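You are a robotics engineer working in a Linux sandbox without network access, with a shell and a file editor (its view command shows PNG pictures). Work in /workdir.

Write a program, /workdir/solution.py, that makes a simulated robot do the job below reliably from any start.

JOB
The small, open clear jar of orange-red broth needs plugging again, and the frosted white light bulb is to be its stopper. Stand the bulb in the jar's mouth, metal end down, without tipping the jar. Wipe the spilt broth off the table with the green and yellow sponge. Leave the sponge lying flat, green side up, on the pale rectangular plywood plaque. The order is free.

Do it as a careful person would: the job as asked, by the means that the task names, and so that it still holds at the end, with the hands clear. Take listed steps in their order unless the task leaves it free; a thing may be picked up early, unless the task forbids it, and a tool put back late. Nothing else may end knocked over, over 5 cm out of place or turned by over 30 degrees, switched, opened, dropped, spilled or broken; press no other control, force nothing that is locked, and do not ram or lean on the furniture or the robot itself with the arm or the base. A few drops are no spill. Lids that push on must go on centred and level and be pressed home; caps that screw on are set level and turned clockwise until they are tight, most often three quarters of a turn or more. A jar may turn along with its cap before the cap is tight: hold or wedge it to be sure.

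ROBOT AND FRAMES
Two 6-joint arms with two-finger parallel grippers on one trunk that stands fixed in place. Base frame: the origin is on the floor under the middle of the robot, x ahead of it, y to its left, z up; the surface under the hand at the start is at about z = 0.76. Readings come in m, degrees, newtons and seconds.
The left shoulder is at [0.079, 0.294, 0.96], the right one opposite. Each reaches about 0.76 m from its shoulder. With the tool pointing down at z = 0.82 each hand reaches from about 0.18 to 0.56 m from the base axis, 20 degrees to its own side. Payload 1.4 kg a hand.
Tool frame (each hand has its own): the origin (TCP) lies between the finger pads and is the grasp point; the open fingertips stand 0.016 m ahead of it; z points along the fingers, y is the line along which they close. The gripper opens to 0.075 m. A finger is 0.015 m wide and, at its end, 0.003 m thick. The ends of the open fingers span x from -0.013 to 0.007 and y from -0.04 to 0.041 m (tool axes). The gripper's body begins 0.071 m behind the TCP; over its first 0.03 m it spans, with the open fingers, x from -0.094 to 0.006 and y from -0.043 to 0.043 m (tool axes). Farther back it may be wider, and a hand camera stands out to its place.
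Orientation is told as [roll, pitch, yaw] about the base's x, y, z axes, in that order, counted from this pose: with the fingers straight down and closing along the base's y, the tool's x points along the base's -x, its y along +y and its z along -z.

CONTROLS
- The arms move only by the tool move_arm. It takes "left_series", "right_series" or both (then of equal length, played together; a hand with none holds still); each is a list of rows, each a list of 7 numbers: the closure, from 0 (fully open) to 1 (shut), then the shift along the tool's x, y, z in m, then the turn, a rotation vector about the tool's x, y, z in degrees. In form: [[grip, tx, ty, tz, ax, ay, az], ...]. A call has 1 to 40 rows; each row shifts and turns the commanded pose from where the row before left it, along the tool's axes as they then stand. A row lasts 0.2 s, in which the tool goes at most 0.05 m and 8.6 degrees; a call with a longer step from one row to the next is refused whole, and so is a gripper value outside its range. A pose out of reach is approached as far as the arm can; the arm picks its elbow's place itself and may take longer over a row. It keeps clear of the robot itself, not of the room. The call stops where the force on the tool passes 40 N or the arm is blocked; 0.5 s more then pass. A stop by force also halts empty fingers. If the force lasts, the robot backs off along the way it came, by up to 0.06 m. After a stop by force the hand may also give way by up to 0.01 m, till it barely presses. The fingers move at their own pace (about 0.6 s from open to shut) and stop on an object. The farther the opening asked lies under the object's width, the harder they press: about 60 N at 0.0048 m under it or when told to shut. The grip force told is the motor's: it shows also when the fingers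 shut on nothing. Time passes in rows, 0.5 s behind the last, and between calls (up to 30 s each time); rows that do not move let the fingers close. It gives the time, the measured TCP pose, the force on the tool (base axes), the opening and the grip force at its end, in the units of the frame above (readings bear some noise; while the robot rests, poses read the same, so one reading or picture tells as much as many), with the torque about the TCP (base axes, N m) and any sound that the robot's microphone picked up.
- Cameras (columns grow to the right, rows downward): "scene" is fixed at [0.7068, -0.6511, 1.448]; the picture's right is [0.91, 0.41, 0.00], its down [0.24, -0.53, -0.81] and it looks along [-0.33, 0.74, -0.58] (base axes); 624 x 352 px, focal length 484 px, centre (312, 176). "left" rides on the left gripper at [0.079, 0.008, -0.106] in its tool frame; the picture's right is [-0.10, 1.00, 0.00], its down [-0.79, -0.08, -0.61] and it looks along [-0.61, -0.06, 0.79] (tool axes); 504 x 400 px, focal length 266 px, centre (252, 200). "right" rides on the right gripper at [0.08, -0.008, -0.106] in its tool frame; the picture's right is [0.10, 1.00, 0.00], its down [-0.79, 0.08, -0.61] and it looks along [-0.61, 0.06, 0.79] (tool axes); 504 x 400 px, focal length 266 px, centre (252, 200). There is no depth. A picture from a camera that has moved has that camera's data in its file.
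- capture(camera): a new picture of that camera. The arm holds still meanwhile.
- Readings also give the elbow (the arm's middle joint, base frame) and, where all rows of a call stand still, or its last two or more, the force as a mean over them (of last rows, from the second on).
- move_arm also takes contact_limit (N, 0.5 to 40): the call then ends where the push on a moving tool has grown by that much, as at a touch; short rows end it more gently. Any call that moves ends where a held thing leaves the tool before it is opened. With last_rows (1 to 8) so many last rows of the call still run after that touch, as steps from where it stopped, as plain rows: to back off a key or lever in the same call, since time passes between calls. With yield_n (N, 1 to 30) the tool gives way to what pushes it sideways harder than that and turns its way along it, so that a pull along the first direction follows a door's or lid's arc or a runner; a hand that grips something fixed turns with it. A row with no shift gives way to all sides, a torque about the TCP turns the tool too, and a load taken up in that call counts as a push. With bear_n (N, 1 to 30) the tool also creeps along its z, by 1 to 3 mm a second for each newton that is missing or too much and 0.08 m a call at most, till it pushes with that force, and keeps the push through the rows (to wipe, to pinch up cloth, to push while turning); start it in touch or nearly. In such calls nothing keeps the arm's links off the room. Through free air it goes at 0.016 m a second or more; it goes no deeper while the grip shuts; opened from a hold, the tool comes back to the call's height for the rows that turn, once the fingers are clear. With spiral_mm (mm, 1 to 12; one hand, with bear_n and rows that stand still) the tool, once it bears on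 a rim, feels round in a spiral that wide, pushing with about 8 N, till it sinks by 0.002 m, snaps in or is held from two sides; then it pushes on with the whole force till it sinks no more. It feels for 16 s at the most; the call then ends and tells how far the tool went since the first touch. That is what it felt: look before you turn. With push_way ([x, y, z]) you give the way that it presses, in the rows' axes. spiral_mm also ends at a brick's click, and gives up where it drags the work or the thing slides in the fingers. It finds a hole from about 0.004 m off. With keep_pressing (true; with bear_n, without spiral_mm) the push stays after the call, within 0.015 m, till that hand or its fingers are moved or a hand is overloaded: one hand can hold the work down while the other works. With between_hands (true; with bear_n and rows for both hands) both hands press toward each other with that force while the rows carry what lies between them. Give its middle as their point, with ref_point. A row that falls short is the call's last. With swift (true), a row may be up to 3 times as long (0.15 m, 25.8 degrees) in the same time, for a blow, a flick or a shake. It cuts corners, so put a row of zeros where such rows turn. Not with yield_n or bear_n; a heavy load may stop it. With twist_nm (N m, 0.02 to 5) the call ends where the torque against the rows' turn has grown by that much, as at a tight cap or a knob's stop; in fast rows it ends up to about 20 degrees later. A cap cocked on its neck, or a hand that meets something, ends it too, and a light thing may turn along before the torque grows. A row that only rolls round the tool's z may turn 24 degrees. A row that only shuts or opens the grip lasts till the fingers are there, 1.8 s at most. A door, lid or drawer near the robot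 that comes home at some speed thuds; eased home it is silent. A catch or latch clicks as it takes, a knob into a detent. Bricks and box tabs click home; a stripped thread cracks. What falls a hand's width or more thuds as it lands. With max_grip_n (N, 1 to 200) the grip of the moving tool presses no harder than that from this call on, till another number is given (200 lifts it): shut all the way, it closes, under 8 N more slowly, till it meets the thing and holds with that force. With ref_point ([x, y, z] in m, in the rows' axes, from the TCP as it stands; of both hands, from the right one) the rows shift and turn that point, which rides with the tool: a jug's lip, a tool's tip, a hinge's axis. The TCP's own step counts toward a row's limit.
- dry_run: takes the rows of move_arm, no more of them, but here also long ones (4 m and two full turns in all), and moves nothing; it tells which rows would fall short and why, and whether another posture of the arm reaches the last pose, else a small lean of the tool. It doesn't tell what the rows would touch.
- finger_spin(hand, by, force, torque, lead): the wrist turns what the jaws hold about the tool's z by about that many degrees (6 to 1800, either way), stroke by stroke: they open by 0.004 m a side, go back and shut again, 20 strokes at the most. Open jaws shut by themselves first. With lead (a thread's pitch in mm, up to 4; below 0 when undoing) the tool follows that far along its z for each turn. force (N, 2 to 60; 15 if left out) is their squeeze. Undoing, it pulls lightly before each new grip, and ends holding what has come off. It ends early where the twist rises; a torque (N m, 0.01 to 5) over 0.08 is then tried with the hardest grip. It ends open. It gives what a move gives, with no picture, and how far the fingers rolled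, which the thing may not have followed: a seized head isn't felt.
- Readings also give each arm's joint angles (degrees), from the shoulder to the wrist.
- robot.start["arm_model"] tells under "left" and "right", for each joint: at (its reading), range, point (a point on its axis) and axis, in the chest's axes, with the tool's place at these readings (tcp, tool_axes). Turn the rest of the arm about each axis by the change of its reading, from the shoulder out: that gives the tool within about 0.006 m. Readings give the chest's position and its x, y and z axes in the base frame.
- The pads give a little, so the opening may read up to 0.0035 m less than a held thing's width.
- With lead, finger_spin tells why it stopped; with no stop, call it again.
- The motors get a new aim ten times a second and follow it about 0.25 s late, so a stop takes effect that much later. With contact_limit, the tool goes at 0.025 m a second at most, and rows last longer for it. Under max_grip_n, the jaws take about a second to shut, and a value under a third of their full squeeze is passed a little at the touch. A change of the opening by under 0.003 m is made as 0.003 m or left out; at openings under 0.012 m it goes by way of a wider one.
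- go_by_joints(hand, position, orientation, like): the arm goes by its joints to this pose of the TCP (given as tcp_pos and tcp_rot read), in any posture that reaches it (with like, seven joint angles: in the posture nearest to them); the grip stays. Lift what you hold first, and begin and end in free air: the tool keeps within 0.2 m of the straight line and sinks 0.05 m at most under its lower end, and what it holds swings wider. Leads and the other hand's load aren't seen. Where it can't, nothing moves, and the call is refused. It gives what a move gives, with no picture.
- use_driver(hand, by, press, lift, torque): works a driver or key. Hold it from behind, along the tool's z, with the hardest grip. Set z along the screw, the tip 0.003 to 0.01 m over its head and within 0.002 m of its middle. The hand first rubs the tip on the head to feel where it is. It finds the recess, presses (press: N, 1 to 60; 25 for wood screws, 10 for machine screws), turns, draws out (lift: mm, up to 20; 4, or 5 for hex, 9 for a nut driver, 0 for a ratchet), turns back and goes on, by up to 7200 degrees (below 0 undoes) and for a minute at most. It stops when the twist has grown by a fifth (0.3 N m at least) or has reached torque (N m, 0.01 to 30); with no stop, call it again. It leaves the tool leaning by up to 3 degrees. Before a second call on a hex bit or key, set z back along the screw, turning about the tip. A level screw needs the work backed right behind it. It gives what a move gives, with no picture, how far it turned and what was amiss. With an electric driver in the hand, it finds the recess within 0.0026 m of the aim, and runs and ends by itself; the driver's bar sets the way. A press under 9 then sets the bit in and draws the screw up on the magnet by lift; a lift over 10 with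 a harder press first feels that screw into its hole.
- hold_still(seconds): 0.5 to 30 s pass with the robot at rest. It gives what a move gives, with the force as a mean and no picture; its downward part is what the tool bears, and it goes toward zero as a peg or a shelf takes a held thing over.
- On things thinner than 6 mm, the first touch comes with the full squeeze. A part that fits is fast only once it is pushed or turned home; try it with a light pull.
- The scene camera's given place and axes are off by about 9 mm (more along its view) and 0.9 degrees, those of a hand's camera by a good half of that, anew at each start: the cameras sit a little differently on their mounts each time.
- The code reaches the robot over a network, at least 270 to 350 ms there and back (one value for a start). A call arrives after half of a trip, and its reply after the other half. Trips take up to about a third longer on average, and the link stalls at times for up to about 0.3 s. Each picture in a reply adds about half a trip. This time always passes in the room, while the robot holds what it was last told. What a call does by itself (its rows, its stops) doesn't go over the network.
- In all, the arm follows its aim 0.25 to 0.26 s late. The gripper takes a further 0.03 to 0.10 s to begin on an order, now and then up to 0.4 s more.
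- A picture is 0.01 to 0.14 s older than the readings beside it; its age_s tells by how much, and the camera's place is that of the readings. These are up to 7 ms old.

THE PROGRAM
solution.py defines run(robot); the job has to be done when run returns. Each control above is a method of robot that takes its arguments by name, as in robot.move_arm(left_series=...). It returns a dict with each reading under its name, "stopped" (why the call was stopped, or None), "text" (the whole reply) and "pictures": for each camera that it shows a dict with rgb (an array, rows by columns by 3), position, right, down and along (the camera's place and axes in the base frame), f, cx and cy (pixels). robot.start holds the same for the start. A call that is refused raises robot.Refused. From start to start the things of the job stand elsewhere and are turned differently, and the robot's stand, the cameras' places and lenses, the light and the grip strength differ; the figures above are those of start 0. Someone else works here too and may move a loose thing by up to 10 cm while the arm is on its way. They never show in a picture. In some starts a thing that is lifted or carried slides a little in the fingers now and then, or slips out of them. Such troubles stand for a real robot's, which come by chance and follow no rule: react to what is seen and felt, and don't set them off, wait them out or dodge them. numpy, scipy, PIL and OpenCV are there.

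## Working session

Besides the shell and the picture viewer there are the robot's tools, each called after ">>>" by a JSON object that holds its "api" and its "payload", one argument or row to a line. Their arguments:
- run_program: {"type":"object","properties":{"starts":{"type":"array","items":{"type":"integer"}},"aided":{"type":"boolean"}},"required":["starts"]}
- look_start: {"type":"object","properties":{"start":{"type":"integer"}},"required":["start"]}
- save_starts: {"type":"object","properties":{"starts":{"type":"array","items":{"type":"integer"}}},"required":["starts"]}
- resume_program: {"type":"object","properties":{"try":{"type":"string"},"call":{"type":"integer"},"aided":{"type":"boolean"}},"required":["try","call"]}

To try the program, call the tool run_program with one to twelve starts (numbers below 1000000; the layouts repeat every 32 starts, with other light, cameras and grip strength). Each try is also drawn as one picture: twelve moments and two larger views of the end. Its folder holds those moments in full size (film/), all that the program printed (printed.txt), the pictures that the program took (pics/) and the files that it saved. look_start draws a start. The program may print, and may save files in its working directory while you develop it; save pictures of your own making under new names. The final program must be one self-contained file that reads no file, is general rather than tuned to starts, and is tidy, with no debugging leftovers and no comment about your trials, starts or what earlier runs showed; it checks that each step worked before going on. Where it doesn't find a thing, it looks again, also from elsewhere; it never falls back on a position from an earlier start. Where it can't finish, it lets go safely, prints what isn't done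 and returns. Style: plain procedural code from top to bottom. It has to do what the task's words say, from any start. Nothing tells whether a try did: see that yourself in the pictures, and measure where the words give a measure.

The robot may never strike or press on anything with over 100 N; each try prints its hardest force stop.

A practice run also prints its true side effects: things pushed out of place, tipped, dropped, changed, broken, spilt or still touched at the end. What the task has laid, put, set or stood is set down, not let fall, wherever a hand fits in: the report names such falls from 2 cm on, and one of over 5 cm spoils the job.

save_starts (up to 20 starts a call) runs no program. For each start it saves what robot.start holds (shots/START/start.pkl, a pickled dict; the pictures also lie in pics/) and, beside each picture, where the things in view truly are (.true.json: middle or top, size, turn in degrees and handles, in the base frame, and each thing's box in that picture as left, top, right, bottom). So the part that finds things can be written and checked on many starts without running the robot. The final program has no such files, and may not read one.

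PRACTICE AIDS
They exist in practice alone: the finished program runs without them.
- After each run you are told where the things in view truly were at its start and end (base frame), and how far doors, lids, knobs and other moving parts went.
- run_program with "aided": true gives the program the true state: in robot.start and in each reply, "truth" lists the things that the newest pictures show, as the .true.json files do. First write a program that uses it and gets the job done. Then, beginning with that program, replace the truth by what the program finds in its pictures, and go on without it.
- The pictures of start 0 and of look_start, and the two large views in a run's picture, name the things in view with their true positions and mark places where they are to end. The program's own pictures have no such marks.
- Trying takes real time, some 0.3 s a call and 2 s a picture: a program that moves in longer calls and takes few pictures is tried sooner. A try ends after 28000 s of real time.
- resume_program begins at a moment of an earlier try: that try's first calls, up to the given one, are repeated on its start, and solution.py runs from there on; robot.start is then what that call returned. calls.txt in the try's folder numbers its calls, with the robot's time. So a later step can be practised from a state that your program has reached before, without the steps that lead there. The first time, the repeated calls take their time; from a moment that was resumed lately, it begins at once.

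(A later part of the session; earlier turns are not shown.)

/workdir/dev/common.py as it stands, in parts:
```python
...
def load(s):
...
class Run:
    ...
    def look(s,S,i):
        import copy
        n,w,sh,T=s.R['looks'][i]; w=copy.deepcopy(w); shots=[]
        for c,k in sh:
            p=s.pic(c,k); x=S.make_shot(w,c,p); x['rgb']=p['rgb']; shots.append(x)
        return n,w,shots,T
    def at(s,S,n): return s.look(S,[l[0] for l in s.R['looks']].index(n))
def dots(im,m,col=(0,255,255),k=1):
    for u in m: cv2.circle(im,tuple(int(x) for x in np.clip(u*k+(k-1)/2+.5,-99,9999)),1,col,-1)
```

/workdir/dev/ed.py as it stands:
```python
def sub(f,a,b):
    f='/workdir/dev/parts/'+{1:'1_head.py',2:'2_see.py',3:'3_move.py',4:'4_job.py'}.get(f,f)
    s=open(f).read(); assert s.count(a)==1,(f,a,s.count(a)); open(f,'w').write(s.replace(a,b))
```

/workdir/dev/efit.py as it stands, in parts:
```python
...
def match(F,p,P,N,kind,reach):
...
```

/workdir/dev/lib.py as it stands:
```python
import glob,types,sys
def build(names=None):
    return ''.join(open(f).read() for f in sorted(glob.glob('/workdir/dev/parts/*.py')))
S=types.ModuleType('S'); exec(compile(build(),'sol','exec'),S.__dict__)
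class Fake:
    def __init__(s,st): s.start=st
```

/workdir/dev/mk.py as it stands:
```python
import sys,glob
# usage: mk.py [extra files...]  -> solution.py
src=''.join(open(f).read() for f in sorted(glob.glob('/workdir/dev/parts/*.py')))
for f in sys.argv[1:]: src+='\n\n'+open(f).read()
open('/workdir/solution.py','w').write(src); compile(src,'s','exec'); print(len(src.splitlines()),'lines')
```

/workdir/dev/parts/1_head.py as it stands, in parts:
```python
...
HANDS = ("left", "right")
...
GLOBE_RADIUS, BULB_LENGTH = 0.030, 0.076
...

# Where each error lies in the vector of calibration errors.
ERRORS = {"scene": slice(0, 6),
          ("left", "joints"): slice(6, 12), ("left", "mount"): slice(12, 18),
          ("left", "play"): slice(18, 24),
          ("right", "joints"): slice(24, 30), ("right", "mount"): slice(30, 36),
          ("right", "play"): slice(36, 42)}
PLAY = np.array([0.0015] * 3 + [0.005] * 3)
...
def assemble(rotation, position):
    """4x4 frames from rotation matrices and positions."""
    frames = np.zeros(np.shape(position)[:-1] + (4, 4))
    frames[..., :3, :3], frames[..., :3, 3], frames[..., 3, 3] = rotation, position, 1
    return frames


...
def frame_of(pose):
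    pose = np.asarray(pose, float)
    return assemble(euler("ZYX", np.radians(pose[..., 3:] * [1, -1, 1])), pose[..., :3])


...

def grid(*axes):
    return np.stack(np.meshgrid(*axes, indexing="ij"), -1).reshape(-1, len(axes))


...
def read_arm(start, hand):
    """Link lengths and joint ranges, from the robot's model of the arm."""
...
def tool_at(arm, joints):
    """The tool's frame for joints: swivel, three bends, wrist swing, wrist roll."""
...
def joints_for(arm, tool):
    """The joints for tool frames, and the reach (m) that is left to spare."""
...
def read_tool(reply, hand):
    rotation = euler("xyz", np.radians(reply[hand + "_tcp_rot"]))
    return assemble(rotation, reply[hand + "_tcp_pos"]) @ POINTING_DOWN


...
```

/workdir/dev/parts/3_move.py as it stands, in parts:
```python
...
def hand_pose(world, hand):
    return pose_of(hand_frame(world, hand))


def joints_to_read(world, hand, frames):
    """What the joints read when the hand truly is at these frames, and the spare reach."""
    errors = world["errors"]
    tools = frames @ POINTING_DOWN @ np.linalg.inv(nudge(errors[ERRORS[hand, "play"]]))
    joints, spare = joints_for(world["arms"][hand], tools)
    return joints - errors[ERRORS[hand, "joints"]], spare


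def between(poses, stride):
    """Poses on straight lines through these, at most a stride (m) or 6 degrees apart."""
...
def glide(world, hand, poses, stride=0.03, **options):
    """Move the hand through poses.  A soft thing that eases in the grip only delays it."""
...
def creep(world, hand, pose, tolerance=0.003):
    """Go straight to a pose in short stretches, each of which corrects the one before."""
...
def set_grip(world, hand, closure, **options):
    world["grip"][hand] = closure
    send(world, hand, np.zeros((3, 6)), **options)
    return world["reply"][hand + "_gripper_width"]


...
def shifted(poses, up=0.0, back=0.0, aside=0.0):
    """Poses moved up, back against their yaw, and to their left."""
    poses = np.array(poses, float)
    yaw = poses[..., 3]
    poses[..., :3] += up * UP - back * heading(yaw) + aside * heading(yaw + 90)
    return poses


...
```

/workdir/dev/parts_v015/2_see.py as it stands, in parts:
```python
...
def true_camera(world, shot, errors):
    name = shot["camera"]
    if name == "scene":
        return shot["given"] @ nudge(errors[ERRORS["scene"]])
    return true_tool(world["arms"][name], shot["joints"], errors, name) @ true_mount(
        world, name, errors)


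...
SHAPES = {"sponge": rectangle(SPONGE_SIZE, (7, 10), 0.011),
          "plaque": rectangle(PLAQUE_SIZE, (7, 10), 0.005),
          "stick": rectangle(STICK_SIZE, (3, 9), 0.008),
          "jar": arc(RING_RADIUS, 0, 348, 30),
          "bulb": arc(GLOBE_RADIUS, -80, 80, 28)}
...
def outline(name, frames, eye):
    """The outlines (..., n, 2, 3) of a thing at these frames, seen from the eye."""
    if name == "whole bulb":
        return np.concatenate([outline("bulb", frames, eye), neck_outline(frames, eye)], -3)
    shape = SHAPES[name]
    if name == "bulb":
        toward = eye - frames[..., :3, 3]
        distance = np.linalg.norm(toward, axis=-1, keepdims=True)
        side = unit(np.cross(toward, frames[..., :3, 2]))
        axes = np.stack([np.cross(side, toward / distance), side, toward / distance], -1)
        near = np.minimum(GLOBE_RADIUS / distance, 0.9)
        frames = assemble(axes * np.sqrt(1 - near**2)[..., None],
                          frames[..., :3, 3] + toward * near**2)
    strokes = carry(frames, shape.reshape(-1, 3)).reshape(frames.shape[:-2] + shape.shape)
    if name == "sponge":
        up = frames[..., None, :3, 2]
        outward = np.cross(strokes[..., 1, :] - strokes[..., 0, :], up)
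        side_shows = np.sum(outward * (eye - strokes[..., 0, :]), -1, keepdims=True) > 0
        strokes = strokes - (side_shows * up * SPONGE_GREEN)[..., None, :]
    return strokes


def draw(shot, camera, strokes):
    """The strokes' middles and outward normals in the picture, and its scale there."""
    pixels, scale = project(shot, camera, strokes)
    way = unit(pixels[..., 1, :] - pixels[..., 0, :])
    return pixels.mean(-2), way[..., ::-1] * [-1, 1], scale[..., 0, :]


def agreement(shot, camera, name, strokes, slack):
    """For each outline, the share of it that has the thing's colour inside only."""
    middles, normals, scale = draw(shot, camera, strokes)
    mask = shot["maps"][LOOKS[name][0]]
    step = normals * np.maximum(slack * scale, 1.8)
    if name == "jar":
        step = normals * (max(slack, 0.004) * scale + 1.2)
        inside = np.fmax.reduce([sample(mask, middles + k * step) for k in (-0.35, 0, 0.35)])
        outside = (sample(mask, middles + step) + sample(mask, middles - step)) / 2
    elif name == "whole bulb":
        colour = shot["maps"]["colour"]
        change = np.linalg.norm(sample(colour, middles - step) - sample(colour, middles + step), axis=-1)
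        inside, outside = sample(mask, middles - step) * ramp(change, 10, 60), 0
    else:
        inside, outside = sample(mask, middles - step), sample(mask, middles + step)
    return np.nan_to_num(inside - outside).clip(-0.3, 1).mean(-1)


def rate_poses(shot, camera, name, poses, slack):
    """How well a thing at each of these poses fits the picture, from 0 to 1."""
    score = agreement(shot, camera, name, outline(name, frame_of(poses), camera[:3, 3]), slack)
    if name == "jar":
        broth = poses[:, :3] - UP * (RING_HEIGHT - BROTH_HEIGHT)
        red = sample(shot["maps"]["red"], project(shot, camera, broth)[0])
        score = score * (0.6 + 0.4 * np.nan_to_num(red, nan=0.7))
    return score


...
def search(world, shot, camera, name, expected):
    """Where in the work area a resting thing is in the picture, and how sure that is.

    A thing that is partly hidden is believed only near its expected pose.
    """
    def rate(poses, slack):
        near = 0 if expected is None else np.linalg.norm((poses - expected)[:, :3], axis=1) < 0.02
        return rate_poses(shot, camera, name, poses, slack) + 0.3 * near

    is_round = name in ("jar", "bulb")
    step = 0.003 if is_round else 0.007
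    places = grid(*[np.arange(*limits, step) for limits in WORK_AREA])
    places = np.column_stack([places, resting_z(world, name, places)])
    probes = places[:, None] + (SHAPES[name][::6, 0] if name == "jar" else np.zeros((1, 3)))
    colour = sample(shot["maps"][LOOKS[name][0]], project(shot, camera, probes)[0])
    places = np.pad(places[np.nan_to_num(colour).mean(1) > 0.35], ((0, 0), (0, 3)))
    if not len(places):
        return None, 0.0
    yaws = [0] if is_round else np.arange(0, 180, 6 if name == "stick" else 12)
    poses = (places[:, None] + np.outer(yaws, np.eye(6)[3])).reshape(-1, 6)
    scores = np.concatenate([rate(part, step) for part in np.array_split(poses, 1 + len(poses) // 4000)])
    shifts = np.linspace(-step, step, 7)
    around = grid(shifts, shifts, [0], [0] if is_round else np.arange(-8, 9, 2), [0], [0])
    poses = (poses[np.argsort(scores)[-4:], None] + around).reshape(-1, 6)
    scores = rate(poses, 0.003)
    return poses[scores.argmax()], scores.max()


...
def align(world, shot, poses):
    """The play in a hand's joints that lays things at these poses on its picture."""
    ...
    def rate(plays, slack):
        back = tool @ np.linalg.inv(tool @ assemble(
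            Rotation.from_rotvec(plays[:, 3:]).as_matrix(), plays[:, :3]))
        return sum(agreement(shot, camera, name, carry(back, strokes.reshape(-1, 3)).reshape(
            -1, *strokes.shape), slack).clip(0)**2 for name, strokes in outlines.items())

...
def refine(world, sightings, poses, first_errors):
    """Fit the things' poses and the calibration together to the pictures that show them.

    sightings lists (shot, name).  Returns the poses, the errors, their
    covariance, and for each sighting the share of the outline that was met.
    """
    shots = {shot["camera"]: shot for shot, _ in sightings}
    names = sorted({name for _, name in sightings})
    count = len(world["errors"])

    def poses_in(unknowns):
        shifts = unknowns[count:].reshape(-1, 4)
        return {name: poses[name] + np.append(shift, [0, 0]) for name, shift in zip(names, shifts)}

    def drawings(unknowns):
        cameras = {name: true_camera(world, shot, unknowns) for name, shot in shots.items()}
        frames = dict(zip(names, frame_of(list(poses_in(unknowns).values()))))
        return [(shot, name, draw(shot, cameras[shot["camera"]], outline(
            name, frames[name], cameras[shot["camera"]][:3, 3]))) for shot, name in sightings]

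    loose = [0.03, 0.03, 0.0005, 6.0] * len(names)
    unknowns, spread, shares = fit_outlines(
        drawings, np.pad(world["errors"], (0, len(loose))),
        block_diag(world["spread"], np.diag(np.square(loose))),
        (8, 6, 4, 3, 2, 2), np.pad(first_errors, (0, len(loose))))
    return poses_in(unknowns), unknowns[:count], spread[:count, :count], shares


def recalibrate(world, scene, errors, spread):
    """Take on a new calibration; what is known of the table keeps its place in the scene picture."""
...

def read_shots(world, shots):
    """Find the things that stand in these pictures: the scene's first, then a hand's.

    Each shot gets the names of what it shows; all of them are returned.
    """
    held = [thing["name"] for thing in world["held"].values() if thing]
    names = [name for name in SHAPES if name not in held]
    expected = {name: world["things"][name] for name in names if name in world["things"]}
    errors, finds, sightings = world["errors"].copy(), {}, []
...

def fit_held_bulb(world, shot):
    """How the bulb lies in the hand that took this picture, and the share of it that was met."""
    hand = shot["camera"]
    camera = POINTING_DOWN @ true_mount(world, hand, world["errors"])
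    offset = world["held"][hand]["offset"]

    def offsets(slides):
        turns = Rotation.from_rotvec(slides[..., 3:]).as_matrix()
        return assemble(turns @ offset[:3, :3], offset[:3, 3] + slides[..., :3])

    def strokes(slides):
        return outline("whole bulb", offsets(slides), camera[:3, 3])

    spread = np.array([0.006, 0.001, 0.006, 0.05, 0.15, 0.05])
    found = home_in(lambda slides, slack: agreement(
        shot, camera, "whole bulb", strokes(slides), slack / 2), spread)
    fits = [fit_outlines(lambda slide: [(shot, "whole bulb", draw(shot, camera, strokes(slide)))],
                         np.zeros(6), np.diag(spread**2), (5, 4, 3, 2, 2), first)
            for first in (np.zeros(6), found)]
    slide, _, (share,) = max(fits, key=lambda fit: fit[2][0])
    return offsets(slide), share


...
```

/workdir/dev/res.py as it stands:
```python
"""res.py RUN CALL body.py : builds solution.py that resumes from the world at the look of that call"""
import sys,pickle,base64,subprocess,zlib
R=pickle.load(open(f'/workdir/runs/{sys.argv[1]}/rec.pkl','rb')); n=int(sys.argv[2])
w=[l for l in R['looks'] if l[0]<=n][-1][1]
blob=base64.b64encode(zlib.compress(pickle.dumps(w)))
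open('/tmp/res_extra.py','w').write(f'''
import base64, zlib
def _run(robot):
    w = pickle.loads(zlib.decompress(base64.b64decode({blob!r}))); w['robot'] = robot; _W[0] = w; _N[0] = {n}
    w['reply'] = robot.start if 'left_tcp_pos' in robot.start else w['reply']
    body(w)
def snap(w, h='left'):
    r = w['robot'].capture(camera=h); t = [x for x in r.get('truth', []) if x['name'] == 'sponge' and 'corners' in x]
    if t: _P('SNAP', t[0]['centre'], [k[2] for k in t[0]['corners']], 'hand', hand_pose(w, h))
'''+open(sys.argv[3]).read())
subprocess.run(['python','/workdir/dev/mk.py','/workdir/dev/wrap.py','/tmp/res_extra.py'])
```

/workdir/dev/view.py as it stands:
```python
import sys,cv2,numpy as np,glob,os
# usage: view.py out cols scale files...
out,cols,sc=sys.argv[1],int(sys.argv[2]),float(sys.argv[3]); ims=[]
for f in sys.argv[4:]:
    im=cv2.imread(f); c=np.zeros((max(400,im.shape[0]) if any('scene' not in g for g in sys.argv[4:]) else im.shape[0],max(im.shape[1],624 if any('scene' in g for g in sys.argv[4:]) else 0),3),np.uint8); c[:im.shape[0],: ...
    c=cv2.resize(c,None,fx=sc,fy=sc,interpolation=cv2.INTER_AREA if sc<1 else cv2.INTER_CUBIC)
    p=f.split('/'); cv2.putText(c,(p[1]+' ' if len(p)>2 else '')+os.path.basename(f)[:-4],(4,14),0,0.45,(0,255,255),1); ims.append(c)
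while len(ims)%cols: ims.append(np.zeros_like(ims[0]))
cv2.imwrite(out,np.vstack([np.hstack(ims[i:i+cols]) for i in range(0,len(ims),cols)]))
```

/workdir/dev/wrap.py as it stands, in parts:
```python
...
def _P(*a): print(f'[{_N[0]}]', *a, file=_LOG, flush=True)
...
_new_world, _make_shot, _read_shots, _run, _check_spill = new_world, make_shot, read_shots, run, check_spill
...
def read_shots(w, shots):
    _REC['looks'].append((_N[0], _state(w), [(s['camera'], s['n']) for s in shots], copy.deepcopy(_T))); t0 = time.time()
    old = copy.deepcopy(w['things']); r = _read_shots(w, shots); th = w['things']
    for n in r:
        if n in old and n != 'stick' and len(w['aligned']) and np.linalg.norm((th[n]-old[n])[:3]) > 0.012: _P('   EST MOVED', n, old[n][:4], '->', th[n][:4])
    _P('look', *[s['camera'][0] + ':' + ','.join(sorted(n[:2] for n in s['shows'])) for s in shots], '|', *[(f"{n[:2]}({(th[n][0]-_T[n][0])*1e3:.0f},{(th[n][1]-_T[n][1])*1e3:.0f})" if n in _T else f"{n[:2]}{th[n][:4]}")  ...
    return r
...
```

View /workdir/pics/m.png

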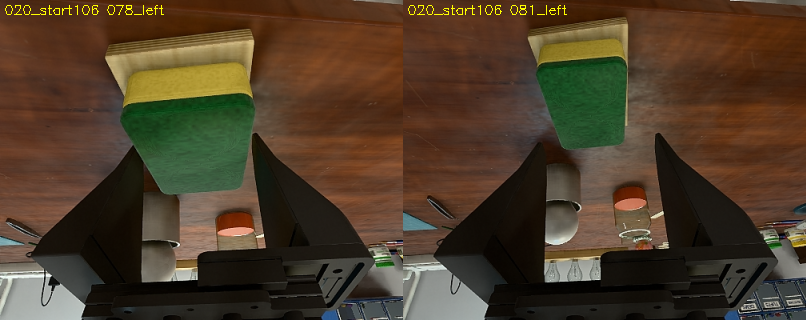

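```bash
cd /workdir/dev; cat > t19.py <<'E'
from common import *
from lib import S
import sys
from scipy.optimize import least_squares
def series(d,h):
    R=pickle.load(open(d+'/rec.pkl','rb')); st=R['start']; arm=S.read_arm(st,h)
    C=S.read_tool(st,h); out=[]
    for kind,k,r in R['calls']:
        if kind!='move_arm' or h+'_series' not in k: continue
        if r['stopped'] or 'bear_n' in k: break
        path=[C]
        for row in k[h+'_series']:
            C=C@S.assemble(Rotation.from_rotvec(np.radians(row[4:])).as_matrix(),np.array(row[1:4])); path.append(C)
        out.append((S.joints_for(arm,np.array(path))[0],S.joints_for(arm,S.read_tool(r,h))[0]))
    return arm,out
if __name__=='__main__':
  for h in S.HANDS:
    for d in sorted(glob.glob('/workdir/runs/017_*')):
        arm,ser=series(d,h)
        if len(ser)<8: continue
        Q=np.array([m for _,m in ser]); Cq=np.array([p[-1] for p,_ in ser]); lag=np.degrees(Cq-Q)
        leans=np.cumsum(Q[:,1:4],1); res=[]
        for j in range(6):
            best=None
            for dl in np.arange(0,2.5,0.05):
                x=None; L=[]
                for p,m in ser:
                    for q in np.degrees(p[:,j]):
                        x=q if x is None else np.clip(x,q-dl,q+dl)
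                    L.append(q-x)
                A=np.c_[np.ones(len(Q)),np.sin(leans[:,max(j-1,0):])] if j in (1,2,3) else np.ones((len(Q),1))
                y=lag[:,j]-L; e=y-A@np.linalg.lstsq(A,y,rcond=None)[0]
                if dl==0: e0=e.std()
                if best is None or e.std()<best[1]: best=(dl,e.std())
            res.append('%.2f(%.2f/%.2f)'%(*best,e0))
        print(h[0],d[-3:],len(ser),*res)
E
python t19.py
```

```text
l 100 17 0.10(0.10/0.12) 0.75(0.25/0.40) 0.40(0.30/0.45) 0.15(0.25/0.28) 0.40(0.13/0.34) 0.25(0.11/0.27)
l 101 9 0.20(0.11/0.19) 0.60(0.13/0.25) 0.45(0.18/0.29) 0.40(0.20/0.30) 0.25(0.10/0.23) 0.20(0.13/0.22)
l 102 9 0.30(0.27/0.36) 0.15(0.20/0.20) 0.25(0.36/0.38) 0.15(0.26/0.28) 0.45(0.24/0.40) 0.20(0.25/0.31)
l 103 9 0.15(0.11/0.18) 0.10(0.07/0.07) 0.65(0.25/0.38) 0.45(0.27/0.37) 0.20(0.15/0.25) 0.15(0.23/0.28)
l 104 19 0.25(0.10/0.23) 0.45(0.18/0.34) 0.45(0.18/0.37) 0.40(0.24/0.40) 0.35(0.13/0.33) 0.30(0.14/0.27)
l 105 17 0.30(0.14/0.29) 0.45(0.27/0.41) 0.30(0.17/0.26) 0.35(0.20/0.33) 0.25(0.14/0.26) 0.15(0.19/0.24)
l 106 9 0.15(0.09/0.17) 0.45(0.10/0.23) 0.35(0.19/0.29) 0.35(0.23/0.34) 0.35(0.15/0.36) 0.45(0.12/0.40)
l 107 21 0.15(0.08/0.16) 0.70(0.18/0.57) 0.30(0.22/0.35) 0.25(0.23/0.31) 0.30(0.12/0.26) 0.25(0.14/0.22)
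l 108 10 0.20(0.09/0.19) 0.40(0.13/0.27) 0.35(0.31/0.33) 0.35(0.30/0.36) 0.25(0.12/0.26) 0.20(0.10/0.18)
l 109 9 0.05(0.13/0.13) 0.50(0.13/0.31) 0.30(0.33/0.36) 0.20(0.15/0.19) 0.35(0.12/0.33) 0.20(0.28/0.35)
l 110 18 0.10(0.07/0.11) 0.55(0.34/0.49) 0.30(0.22/0.32) 0.20(0.17/0.22) 0.25(0.10/0.23) 0.45(0.15/0.34)
l 126 16 0.20(0.15/0.24) 0.65(0.18/0.44) 0.30(0.30/0.38) 0.10(0.31/0.32) 0.25(0.19/0.33) 0.20(0.19/0.29)
r 100 34 0.05(0.08/0.09) 0.75(0.20/0.69) 0.40(0.21/0.31) 0.40(0.30/0.41) 0.25(0.15/0.28) 0.25(0.15/0.25)
r 101 28 0.25(0.13/0.26) 0.60(0.23/0.58) 0.45(0.24/0.40) 0.30(0.34/0.43) 0.45(0.19/0.39) 0.15(0.14/0.20)
r 102 32 0.20(0.13/0.20) 0.75(0.26/0.69) 0.30(0.31/0.42) 0.35(0.33/0.45) 0.40(0.15/0.34) 0.15(0.14/0.20)
r 103 32 0.15(0.17/0.19) 0.75(0.26/0.70) 0.55(0.49/0.56) 0.35(0.48/0.59) 0.30(0.15/0.29) 0.20(0.24/0.28)
r 104 26 0.15(0.08/0.12) 0.70(0.19/0.58) 0.55(0.24/0.50) 0.40(0.37/0.51) 0.25(0.12/0.25) 0.25(0.12/0.25)
r 105 29 0.15(0.10/0.14) 0.70(0.21/0.66) 0.40(0.32/0.43) 0.30(0.35/0.43) 0.20(0.10/0.19) 0.15(0.12/0.18)
r 107 30 0.15(0.08/0.14) 0.60(0.25/0.59) 0.25(0.23/0.32) 0.20(0.31/0.36) 0.30(0.16/0.25) 0.15(0.10/0.17)
r 108 29 0.10(0.21/0.23) 0.70(0.25/0.66) 0.40(0.29/0.48) 0.35(0.20/0.31) 0.25(0.14/0.25) 0.15(0.25/0.28)
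r 109 29 0.15(0.17/0.22) 0.55(0.21/0.48) 0.45(0.26/0.42) 0.25(0.28/0.35) 0.25(0.18/0.26) 0.15(0.13/0.19)
r 110 30 0.15(0.10/0.18) 0.65(0.21/0.61) 0.40(0.33/0.44) 0.30(0.32/0.40) 0.35(0.13/0.34) 0.30(0.13/0.26)
r 126 34 0.05(0.11/0.11) 0.60(0.22/0.53) 0.60(0.28/0.43) 0.30(0.30/0.37) 0.15(0.13/0.19) 0.15(0.09/0.15)
```

```bash
cd /workdir; cat > /tmp/b1.py <<'E'
def body(w):
    w['held']['left'] = None; w['grip']['left'] = 0.0
    p = np.array([0.357, -0.098, 0.804, 9.6, 20, 0]); snap(w)
    creep(w, 'left', shifted(p, 0.012)); snap(w)
    set_grip(w, 'left', 0.5); snap(w)
    creep(w, 'left', p); snap(w)
    set_grip(w, 'left', 0.0); snap(w)
    for up in (0.01, 0.02, 0.04):
        glide(w, 'left', [shifted(p, up)], 0.01); snap(w)
E
python dev/res.py 017_start106 59 /tmp/b1.py
```

```text
1384 lines
```

>>> {"api": "resume_program", "payload": {
  "try": "runs/017_start106",
  "call": 59,
  "aided": true
}}

```text
start 106: the program ran to its end; ended at 158 s after 21 calls; force stops 0; side effects: none; picture: runs/021_start106/film.png
truly, at the start (base frame, m): frosted bulb middle [0.53, -0.14, 0.817], turned -90.0 degrees; bead jar top [0.609, -0.012, 0.764], turned -27.0 degrees; sponge middle [0.386, 0.072, 0.776]; plywood plaque top [0.357, -0.098, 0.772], turned 102.0 degrees; plywood plaque middle [0.357, -0.098, 0.766], turned -170.0 degrees; bead jar middle [0.609, -0.012, 0.809], turned -27.0 degrees; tweezers arm middle [0.651, -0.385, 0.764], turned to -0.0 degrees (shut 0.0, open 4.0); tweezers middle [0.661, -0.377, 0.764], turned -90.0 degrees; hard rubber glue board middle [0.69, -0.56, 0.761], turned -88.0 degrees; white mixing cup middle [0.53, -0.14, 0.79], turned -90.0 degrees
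truly, at the end (base frame, m): frosted bulb middle [0.53, -0.14, 0.817], turned -90.0 degrees; bead jar top [0.609, -0.012, 0.764], turned -27.0 degrees; sponge middle [0.359, -0.092, 0.788]; plywood plaque top [0.357, -0.097, 0.772], turned 102.0 degrees; plywood plaque middle [0.357, -0.097, 0.766], turned -170.0 degrees; white mixing cup middle [0.53, -0.14, 0.79], turned -90.0 degrees; bead jar middle [0.609, -0.012, 0.809], turned -27.0 degrees; tweezers middle [0.661, -0.377, 0.764], turned -90.0 degrees; tweezers arm middle [0.651, -0.385, 0.764], turned to -0.0 degrees (shut 0.0, open 4.0); wide craft stick middle [0.714, 0.113, 0.761], turned -23.0 degrees
truly, parts that move: tweezers arm turns from 0 (shut) to 4 (open) degrees: -0 at the start, -0 to -0 on the way, -0 at the end
```

```bash
cd /workdir; d=$(ls -d runs/* | tail -n 1); grep -v ' held ' $d/log.txt | tr -s ' ' | cut -c1-170; python dev/view.py pics/m.png 4 0.6 $(ls $d/pics/*left.png | tail -n 8)
```

```text
[60] SNAP [0.341, -0.101, 0.829] [0.835, 0.843, 0.822, 0.815] hand [ 0.335 -0.094 0.866 8.932 18.835 1.827]
[61] mv l 4 [ 0.343 -0.102 0.866 9.996 19.829 -0.595] F [-1 1 1] w 0.0749 0.0 t 134.2 
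[62] mv l 6 [ 0.349 -0.096 0.833 9.87 19.538 0.434] F [-5 5 1] w 0.0749 0.1 t 136.2 
[63] mv l 4 [ 0.358 -0.098 0.818 9.179 20.147 0.367] F [-1 1 0] w 0.0749 0.1 t 137.9 
[64] TRUTH MOVED sponge [ 0.341 -0.101 0.829 15.945 0. ] -> [ 0.359 -0.102 0.791 14.647 0. ]
[64] SNAP [0.359, -0.102, 0.791] [0.782, 0.782, 0.801, 0.8] hand [ 0.358 -0.098 0.818 9.179 20.147 0.367]
[65] mv l 3 [ 0.359 -0.099 0.817 9.29 20.446 0.063] F [-3 5 2] w 0.0369 3.5 t 140.4 
[66] TRUTH MOVED sponge [ 0.359 -0.102 0.791 14.647 0. ] -> [ 0.359 -0.098 0.789 14.511 0. ]
[66] SNAP [0.359, -0.098, 0.789] [0.801, 0.779, 0.777, 0.778] hand [ 0.359 -0.099 0.817 9.29 20.446 0.063]
[67] mv l 3 [ 0.359 -0.1 0.812 9.605 20.544 -0.644] F [ 3 -4 5] w 0.0369 4.6 t 142.5 
[68] mv l 2 [ 0.359 -0.1 0.811 9.808 20.543 -0.75 ] F [-1 1 6] w 0.0369 4.7 t 143.7 
[69] mv l 2 [ 0.359 -0.101 0.81 10.01 20.541 -0.856] F [-2 4 6] w 0.0369 4.8 t 145.0 
[70] mv l 2 [ 0.36 -0.101 0.807 10.018 20.74 -1.058] F [ 1 -3 8] w 0.0372 5.8 t 146.4 
[71] mv l 2 [ 0.36 -0.1 0.806 9.908 20.442 -0.852] F [-3 5 8] w 0.0372 6.0 t 147.7 
[72] SNAP [0.362, -0.1, 0.788] [0.775, 0.777, 0.775, 0.777] hand [ 0.36 -0.1 0.806 9.908 20.442 -0.852]
[73] mv l 3 [ 0.354 -0.094 0.791 9.25 19.348 1.167] F [0 2 4] w 0.0749 0.0 t 149.9 
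[74] SNAP [0.361, -0.098, 0.788] [0.775, 0.775, 0.775, 0.775] hand [ 0.354 -0.094 0.791 9.25 19.348 1.167]
[75] mv l 4 [ 0.35 -0.089 0.798 8.699 18.251 2.883] F [-3 4 -1] w 0.0749 0.1 t 152.2 
[76] TRUTH MOVED sponge [ 0.361 -0.098 0.788 11.624 0. ] -> [ 0.359 -0.092 0.788 7.363 0. ]
[76] SNAP [0.359, -0.092, 0.788] [0.789, 0.801, 0.801, 0.775] hand [ 0.35 -0.089 0.798 8.699 18.251 2.883]
[77] mv l 4 [ 0.354 -0.095 0.813 9.243 19.048 1.269] F [ 1 -2 -2] w 0.0749 0.1 t 154.5 
[78] SNAP [0.359, -0.092, 0.788] [0.789, 0.801, 0.801, 0.801] hand [ 0.354 -0.095 0.813 9.243 19.048 1.269]
[79] mv l 5 [ 0.357 -0.099 0.845 9.786 19.744 -0.348] F [ 0 0 -2] w 0.0749 0.1 t 157.0 
[80] SNAP [0.359, -0.092, 0.788] [0.789, 0.801, 0.801, 0.801] hand [ 0.357 -0.099 0.845 9.786 19.744 -0.348]
```

View /workdir/pics/m.png

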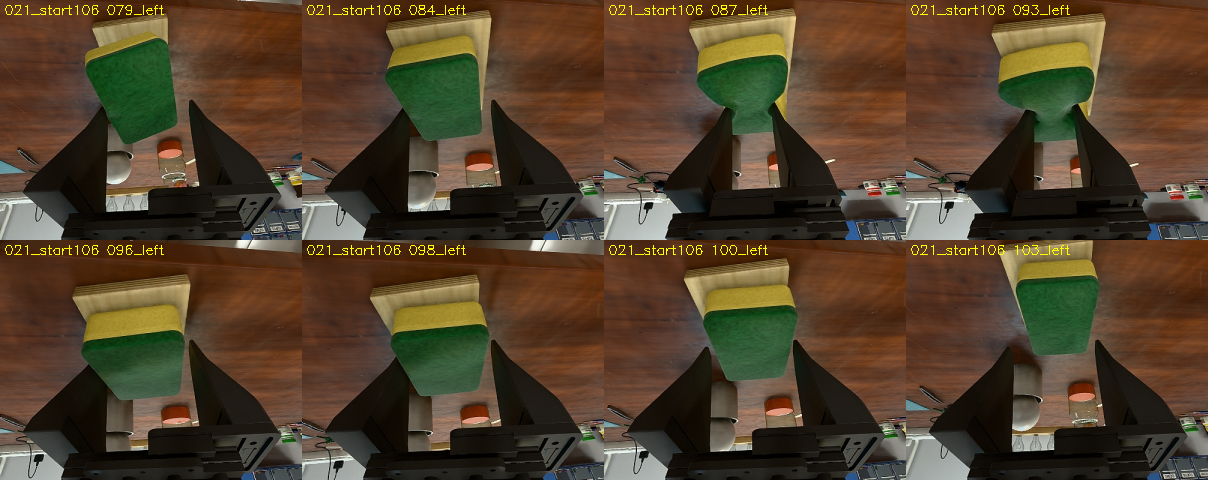

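```bash
cd /workdir/dev && python - <<'E'
from ed import sub
sub(1,'''AMPLE = 0.025''','''DRAG = np.radians([0.12, 0.6, 0.35, 0.28, 0.25, 0.18])  # how far friction holds each joint back
AMPLE = 0.025''')
sub(1,'''"barred": {hand: [] for hand in HANDS}}''','''"barred": {hand: [] for hand in HANDS},
             "lead": dict.fromkeys(HANDS, np.zeros(6))}''')
sub(3,'''np.abs(change[3:]).sum() / 6, 1)''','''np.abs(change[3:]).sum() / 5, 1)''')
sub(3,'''or 6 degrees apart''','''or 5 degrees apart''')
sub(3,'''def glide(world, hand, poses, stride=0.03, **options):
    """Move the hand through poses.  A soft thing that eases in the grip only delays it."""
    path = between([hand_pose(world, hand), *poses], stride)
    for _ in range(4):
        tools = tool_at(world["arms"][hand], joints_to_read(world, hand, frame_of(path))[0])
''','''def lead_against_friction(world, hand, joints):
    """Joints along a path, each ahead of itself by as much as friction holds it back."""
    leads = [world["lead"][hand]]
    for step in np.diff(joints, axis=0):
        leads.append(np.clip(leads[-1] + 10 * step, -DRAG, DRAG))
    world["lead"][hand] = leads[-1]
    return joints + leads


def glide(world, hand, poses, stride=0.03, **options):
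    """Move the hand through poses.  A soft thing that eases in the grip only delays it."""
    path = between([hand_pose(world, hand), *poses], stride)
    for _ in range(4):
        joints = joints_to_read(world, hand, frame_of(path))[0]
        if "bear_n" not in options:
            joints = lead_against_friction(world, hand, joints)
        tools = tool_at(world["arms"][hand], joints)
''')
E
cd /workdir; cat > /tmp/b1.py <<'E'
def body(w):
    w['held']['left'] = None; w['grip']['left'] = 0.0; w['lead'] = dict.fromkeys(HANDS, np.zeros(6))
    p = hand_pose(w, 'left')
    lead_against_friction(w, 'left', joints_to_read(w, 'left', frame_of(between([shifted(p, 0.02), p], 0.005)))[0]); _P(p, np.degrees(w['lead']['left']))
    for up in (0.005, 0.01, 0.02, 0.04, 0.06, 0.05, 0.04, 0.045, 0.065, 0.045):
        glide(w, 'left', [shifted(p, up)], 0.008); _P(up, (hand_pose(w, 'left') - shifted(p, up)) * [1e3,1e3,1e3,1,1,1])
    p = shifted(p, 0.06)
    for d in ([0,0,0],[.02,0,0],[.022,0,0],[.018,0,0],[.018,.004,0],[.018,.004,.003],[-.03,.1,.05],[0,0,0]):
        q = p + np.pad(d, (0, 3)); glide(w, 'left', [q], 0.02); _P(d, (hand_pose(w, 'left') - q) * [1e3,1e3,1e3,1,1,1])
E
python dev/res.py 017_start106 58 /tmp/b1.py
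```

```text
1398 lines
```

>>> {"api": "resume_program", "payload": {
  "try": "runs/017_start106",
  "call": 58
}}

```text
start 106: the program ran to its end; ended at 157 s after 18 calls; force stops 0; side effects: none; picture: runs/022_start106/film.png
truly, at the start (base frame, m): frosted bulb middle [0.53, -0.14, 0.817], turned -90.0 degrees; bead jar top [0.609, -0.012, 0.764], turned -27.0 degrees; sponge middle [0.386, 0.072, 0.776]; plywood plaque top [0.357, -0.098, 0.772], turned 102.0 degrees; plywood plaque middle [0.357, -0.098, 0.766], turned -170.0 degrees; bead jar middle [0.609, -0.012, 0.809], turned -27.0 degrees; tweezers arm middle [0.651, -0.385, 0.764], turned to -0.0 degrees (shut 0.0, open 4.0); tweezers middle [0.661, -0.377, 0.764], turned -90.0 degrees; hard rubber glue board middle [0.69, -0.56, 0.761], turned -88.0 degrees; white mixing cup middle [0.53, -0.14, 0.79], turned -90.0 degrees
truly, at the end (base frame, m): frosted bulb middle [0.53, -0.14, 0.817], turned -90.0 degrees; bead jar top [0.609, -0.012, 0.764], turned -27.0 degrees; sponge middle [0.358, -0.096, 0.788]; plywood plaque top [0.357, -0.098, 0.772], turned 102.0 degrees; plywood plaque middle [0.357, -0.098, 0.766], turned -170.0 degrees; white mixing cup middle [0.53, -0.14, 0.79], turned -90.0 degrees; bead jar middle [0.609, -0.012, 0.809], turned -27.0 degrees; tweezers middle [0.661, -0.377, 0.764], turned -90.0 degrees; tweezers arm middle [0.651, -0.385, 0.764], turned to -0.0 degrees (shut 0.0, open 4.0); wide craft stick middle [0.714, 0.113, 0.761], turned -23.0 degrees
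truly, parts that move: tweezers arm turns from 0 (shut) to 4 (open) degrees: -0 at the start, -0 to -0 on the way, -0 at the end
```

```bash
cd /workdir; d=$(ls -d runs/* | tail -n 1); grep -v -e ' held ' -e ' mv ' $d/log.txt | tr -s ' ' | cut -c1-170
```

```text
[58] [ 0.356 -0.096 0.804 9.684 19.945 -0.045] [ 0. 0.6 0.35 -0.28 0. 0. ]
[59] 0.005 [ 0.819 -0.642 -0.313 0.1 -0.001 -0.002]
[60] 0.01 [-0.468 -0.44 -3.724 -0.304 -0.098 0.107]
[61] 0.02 [-0.202 2.812 -0.557 -0.008 -0.099 0.305]
[62] 0.04 [-0.031 -0.248 -0.881 0.099 -0.001 0.096]
[63] 0.06 [ 1.184 0.505 0.196 0.198 -0.001 0.098]
[64] 0.05 [-0.485 -2.024 2.414 0.009 -0.001 -0.504]
[65] 0.04 [ 1.379 -0.153 2.431 0.207 0.099 -0.302]
[66] 0.045 [-1.593 1.436 -1.61 -0.213 -0.199 0.504]
[67] 0.065 [-0.004 0.7 -3.815 -0.108 -0.099 0.304]
[68] 0.045 [-0.301 -1.302 3.021 0.006 0.099 -0.204]
[69] [0, 0, 0] [-0.428 1.547 -2.413 -0.006 -0.099 0.202]
[70] [0.02, 0, 0] [ 1.111 -1.333 4.271 0.214 0.313 -0.755]
[71] [0.022, 0, 0] [-0.562 -0.861 0.633 -0.008 -0.085 0.053]
[72] [0.018, 0, 0] [ 0.909 0.087 -3.075 -0.213 -0.085 0.353]
[73] [0.018, 0.004, 0] [-1.084 0.659 -2.194 -0.219 -0.184 0.557]
[74] [0.018, 0.004, 0.003] [-0.967 1.35 -0.686 -0.114 -0.084 0.356]
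[75] [-0.03, 0.1, 0.05] [ 1.617 -1.965 2.279 0.309 0.431 -0.878]
[76] [0, 0, 0] [-1.624 1.762 0.273 0.098 -0.3 -0.2 ]
```

```bash
cd /workdir/dev; python - <<'E'
from ed import sub
sub(1,'[0.12, 0.6, 0.35, 0.28, 0.25, 0.18]','[0.13, 0.68, 0.4, 0.3, 0.27, 0.2]')
sub('../res.py',"w['robot'] = robot;","w = dict(_new_world(_Fake()), **w) if 0 else w; [w.setdefault(k, v) for k, v in (('lead', dict.fromkeys(HANDS, np.zeros(6))), ('barred', dict(left=[], right=[])), ('set down', set()))]; w['robot'] = robot;")
E
cat > t20.py <<'E'
import sys
from common import *
from lib import S
ims=[]
for a in sys.argv[1:]:
    d,n,name=a.split(':'); R=Run(d)
    _,w,shots,T=R.at(S,int(n)); old=w['things'].get(name); old=None if old is None else old.copy()
    o=S.search
    def sp(w,s,c,nm,e):
        r=o(w,s,c,nm,e)
        if nm==name: print(' ',s['camera'],r[0],round(r[1],2),'at expected',None if e is None else S.rate_poses(s,c,nm,e[None],0.003).round(2))
        return r
    S.search=sp; print(a,old); S.read_shots(w,shots); S.search=o; row=[]; print('  ->',w['things'].get(name),[name in s['shows'] for s in shots])
    for s in shots:
        cam=S.true_camera(w,s,w['errors']); im=s['rgb'][...,::-1].copy()
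        for p,c in ((old,(0,255,0)),(w['things'].get(name),(255,0,255))):
            if p is not None: dots(im,S.draw(s,cam,S.outline(name,S.frame_of(p),cam[:3,3]))[0],c)
        row.append(cv2.resize(im,None,fx=352/im.shape[0],fy=352/im.shape[0]))
    ims.append(np.hstack(row))
cv2.imwrite('/workdir/pics/looks.png',np.vstack(ims))
E
python t20.py 017_start104:57:plaque 017_start103:77:jar 017_start100:77:sponge; cd ..; grep -A12 '> lay_sponge' runs/017_start110/log.txt | tr -s ' ' | cut -c1-100; grep '^\[63\]' runs/017_start110/log.txt | tr -s ' '
```

```text
017_start104:57:plaque [  0.3455  -0.0841   0.772  114.5839   0.       0.    ]
  scene [  0.349   -0.0863   0.772  114.       0.       0.    ] 1.04 at expected [0.68]
  left [  0.349   -0.0863   0.772  114.       0.       0.    ] 0.88 at expected [0.58]
  -> [  0.3341  -0.0594   0.7718 114.0086   0.       0.    ] [True, True]
017_start103:77:jar [ 0.5911  0.088   0.8427 -0.0004  0.      0.    ]
  scene [0.592  0.088  0.8427 0.     0.     0.    ] 1.3 at expected [1.]
  right [0.579  0.103  0.8427 0.     0.     0.    ] 0.73 at expected [0.37]
  -> [0.5755 0.1066 0.8427 0.0001 0.     0.    ] [False, True]
017_start100:77:sponge [ 0.3645 -0.0786  0.804   3.7027  0.      0.    ]
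  scene [ 0.3653 -0.0887  0.804  -8.      0.      0.    ] 0.83 at expected [0.39]
  right [  0.5707  -0.091    0.792  134.       0.       0.    ] 0.02 at expected [0.]
  -> [  0.3645  -0.0919   0.804  -10.5731   0.       0.    ] [True, False]
[50] > lay_sponge
[51] mv l 29 [ 0.255 0.085 0.875 -138.878 19.685 0.789] F [1 0 1] w 0.0362 7.6 t 107.9 
[53] look s:bu,ja,pl,st l:pl | bu[ 0.478 -0.187 0.84 0. ] ja[ 0.603 -0.078 0.843 -0.001] pl[ 0.286 -
[54] mv l 17 [ 0.286 -0.044 0.853 -139.785 19.902 0.177] F [1 0 1] w 0.0362 7.6 t 114.0 
[56] look s:bu,ja,pl,st l: | bu[ 0.478 -0.187 0.84 0. ] ja[ 0.603 -0.078 0.843 -0.001] pl[ 0.286 -0.
[57] mv l 4 [ 0.285 -0.045 0.837 -139.895 20.021 0.126] F [0 0 1] w 0.0362 7.8 t 117.5 
[58] mv l 4 [ 0.286 -0.046 0.82 -139.497 20.013 0.218] F [ 1 -1 2] w 0.0362 7.5 t 119.3 
[59] mv l 4 [ 0.286 -0.045 0.804 -139.188 20.01 -0.187] F [0 0 2] w 0.0365 7.6 t 121.0 
[59] > release left [(0.04, 0), (0.08, 0.02)]
[60] mv l 3 [ 0.286 -0.045 0.804 -139.291 20.012 -0.084] F [-1 0 2] w 0.0751 0.0 t 122.6 
[61] mv l 11 [ 0.296 -0.028 0.87 -138.242 19.85 -2.35 ] F [ 0 -2 -2] w 0.0751 0.0 t 125.6 
[63] EST MOVED sponge [ 0.286 -0.045 0.804 -139.302] -> [ 0.294 -0.054 0.804 49.099]
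[63] look s:bu,ja,sp,st l:sp | bu[ 0.479 -0.188 0.84 0. ] ja[ 0.604 -0.079 0.843 -0.001] sp[ 0.294 -
[63] EST MOVED sponge [ 0.286 -0.045 0.804 -139.302] -> [ 0.294 -0.054 0.804 49.099]
[63] look s:bu,ja,sp,st l:sp | bu[ 0.479 -0.188 0.84 0. ] ja[ 0.604 -0.079 0.843 -0.001] sp[ 0.294 -0.054 0.804 49.099] st[ 0.66 0.065 0.762 157.269] 1.1s
```

View /workdir/pics/looks.png

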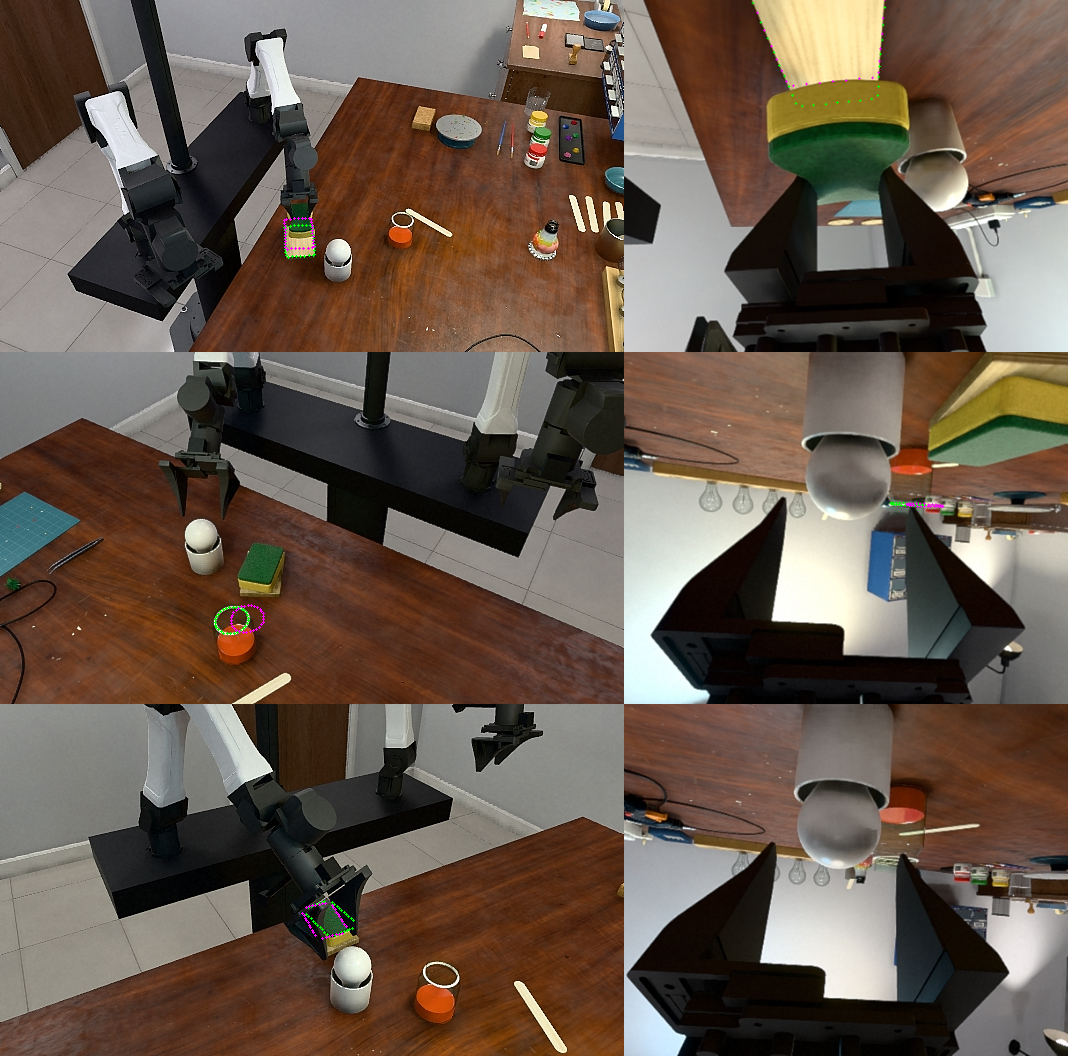

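```bash
cd /workdir/dev; python - <<'E'
from ed import sub
sub(2,'''    """For each outline, the share of it that has the thing's colour inside only."""''',
'''    """For each stroke, how clearly the thing's colour lies inside it only."""''')
sub(2,'''    return np.nan_to_num(inside - outside).clip(-0.3, 1).mean(-1)
''','''    return np.nan_to_num(inside - outside).clip(-0.3, 1)
''')
sub(2,'''    score = agreement(shot, camera, name, outline(name, frame_of(poses), camera[:3, 3]), slack)
''','''    strokes = outline(name, frame_of(poses), camera[:3, 3])
    score = agreement(shot, camera, name, strokes, slack).mean(-1)
''')
sub(2,'''            -1, *strokes.shape), slack).clip(0)**2 for''','''            -1, *strokes.shape), slack).mean(-1).clip(0)**2 for''')
sub(2,'''        shot, camera, "whole bulb", strokes(slides), slack / 2), spread)''','''        shot, camera, "whole bulb", strokes(slides), slack / 2).mean(-1), spread)''')
sub(2,'''    """Where in the work area a resting thing is in the picture, and how sure that is.

    A thing that is partly hidden is believed only near its expected pose.
    """
''','''    """Where in the work area a resting thing fits the picture best, and how well.

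    A place near the expected pose is preferred.
    """
''')
sub(2,'''    scores = rate(poses, 0.003)
    return poses[scores.argmax()], scores.max()
''','''    best = poses[rate(poses, 0.003).argmax()]
    return best, rate_poses(shot, camera, name, best[None], 0.003)[0]
''')
sub(2,'''    sightings lists (shot, name).  Returns the poses, the errors, their
    covariance, and for each sighting the share of the outline that was met.
    """
    shots = {shot["camera"]: shot for shot, _ in sightings}
    names = sorted({name for _, name in sightings})
''','''    sightings lists (shot, name, which strokes show).  Returns the poses, the
    errors, their covariance, and for each sighting the share that was met.
    """
    shots = {shot["camera"]: shot for shot, _, _ in sightings}
    names = sorted({name for _, name, _ in sightings})
''')
sub(2,'''            name, frames[name], cameras[shot["camera"]][:3, 3]))) for shot, name in sightings]
''','''            name, frames[name], cameras[shot["camera"]][:3, 3])[shown]))
                for shot, name, shown in sightings]
''')
s=open('parts/2_see.py').read()
a=s.index('def read_shots'); b=s.index('def fit_held_bulb')
s=s[:a]+'''def loosen(world, hand):
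    """Forget the play in a hand's joints, which differs from pose to pose."""
    play = ERRORS[hand, "play"]
    world["errors"][play], world["spread"][play, :], world["spread"][:, play] = 0, 0, 0
    world["spread"][play, play] = np.diag(PLAY**2)


def read_shots(world, shots):
    """Find the things that stand in these pictures: the scene's first, then a hand's.

    A thing that shows well is measured; one that is largely hidden can only be
    confirmed in its place.  Returns the names of both kinds.
    """
    things = world["things"]
    held = [thing["name"] for thing in world["held"].values() if thing]
    names = [name for name in SHAPES if name not in held]
    expected = {name: things[name] for name in names if name in things}
    errors, scores, sightings, confirmed = world["errors"].copy(), {}, [], set()
    for shot in shots:
        if shot["camera"] in HANDS:
            loosen(world, shot["camera"])
            errors[ERRORS[shot["camera"], "play"]] = align(world, shot, expected) if expected else 0
        camera = true_camera(world, shot, errors)
        for name in names:
            pose, score = search(world, shot, camera, name, expected.get(name))
            if score < SHOWS_WELL:
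                if score > SHOWS_PARTLY and name in things and near(pose, things[name]):
                    confirmed.add(name)
                continue
            if name in scores and not near(pose, expected[name]):
                if score < scores[name]:
                    continue
                sightings = [sighting for sighting in sightings if sighting[1] != name]
            strokes = outline(name, frame_of(pose), camera[:3, 3])
            sightings.append((shot, name, agreement(shot, camera, name, strokes, 0.003) > 0.3))
            expected[name], scores[name] = pose, score
    while sightings:
        poses, fitted, spread, shares = refine(world, sightings, expected, errors)
        if min(shares) >= 0.5:
            recalibrate(world, shots[0], fitted, spread)
            things.update(poses)
            break
        del sightings[int(np.argmin(shares))]
    for shot in shots:
        shot["shows"] = {name for source, name, _ in sightings if source is shot}
    if "bulb" in things and not world["bulb lifted"]:
        things["cup"] = things["bulb"].copy()
    if len(shots) > 1 and len(shots[0]["shows"] & shots[1]["shows"]) > 1:
        world["aligned"].add(shots[1]["camera"])
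    return confirmed | {name for _, name, _ in sightings}


'''+s[b:]
s=s.replace('''        near = 0 if expected is None else np.linalg.norm((poses - expected)[:, :3], axis=1) < 0.02
        return rate_poses(shot, camera, name, poses, slack) + 0.3 * near
''','''        bonus = 0 if expected is None else 0.3 * near(poses, expected)
        return rate_poses(shot, camera, name, poses, slack) + bonus
''').replace('''        near = np.minimum(GLOBE_RADIUS / distance, 0.9)
        frames = assemble(axes * np.sqrt(1 - near**2)[..., None],
                          frames[..., :3, 3] + toward * near**2)''','''        sine = np.minimum(GLOBE_RADIUS / distance, 0.9)
        frames = assemble(axes * np.sqrt(1 - sine**2)[..., None],
                          frames[..., :3, 3] + toward * sine**2)''')
open('parts/2_see.py','w').write(s)
sub(1,'''def grid(*axes):''','''def near(poses, pose, distance=0.02):
    """Whether poses lie within a distance of this one, seen from above."""
    return np.linalg.norm(poses[..., :2] - pose[:2], axis=-1) < distance


def grid(*axes):''')
sub(1,'''# Where each error lies''','''SHOWS_WELL, SHOWS_PARTLY = 0.72, 0.42  # shares of an outline that fit a picture

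# Where each error lies''')
E
cat > t21.py <<'E'
"""replay all looks of runs; compare with what the run itself got (next recorded state) and the truth"""
import sys,re
from common import *
from lib import S
from multiprocessing import Pool
def job(d):
    R=Run(d); out=[]; log=open(R.d+'/log.txt').read().splitlines()
    for i in range(len(R.R['looks'])):
        n,w,shots,T=R.look(S,i); old={k:v.copy() for k,v in w['things'].items()}
        st=[l.split()[2] for l in log if re.match(r'\[\d+\] > (pick_|wipe|lay_|seat_|release|look_around|locate)',l) and int(l[1:l.index(']')])<n]; st=st[-1] if st else '-'
        was=[l for l in log if l.startswith(f'[{n}] look')][0].split('|')[0].split()[2:]
        sc={}; o=S.search
        def sp(w,s,c,nm,e):
            r=o(w,s,c,nm,e); sc[s['camera'][0],nm[:2]]=r[1]; return r
        S.search=sp; seen=S.read_shots(w,shots); S.search=o
        nxt=R.R['looks'][i+1][1] if i+1<len(R.R['looks']) else R.R['end']
        dif={k[:2]:np.linalg.norm((w['things'][k]-nxt['things'][k])[:2])*1e3 for k in seen if k in nxt['things']}
        jump={k[:2]:np.linalg.norm((w['things'][k]-old[k])[:2])*1e3 for k in seen if k in old}
        out.append(dict(d=d,n=n,st=st,was=was,now=[s['camera'][0]+':'+','.join(sorted(x[:2] for x in s['shows'])) for s in shots],seen=sorted(x[:2] for x in seen),sc=sc,dif=dif,jump=jump))
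    return out
if __name__=='__main__':
    ds=[os.path.basename(d) for p in sys.argv[1:] for d in sorted(glob.glob('/workdir/runs/'+p))]
    with Pool(2) as P: O=sum(P.map(job,ds,1),[])
    pickle.dump(O,open('/tmp/t21.pkl','wb'))
E
export OMP_NUM_THREADS=1 OPENBLAS_NUM_THREADS=1; time python t21.py '017_*' '015_*'
```

```text
real	5m54.153s
user	11m5.740s
sys	0m4.356s
```

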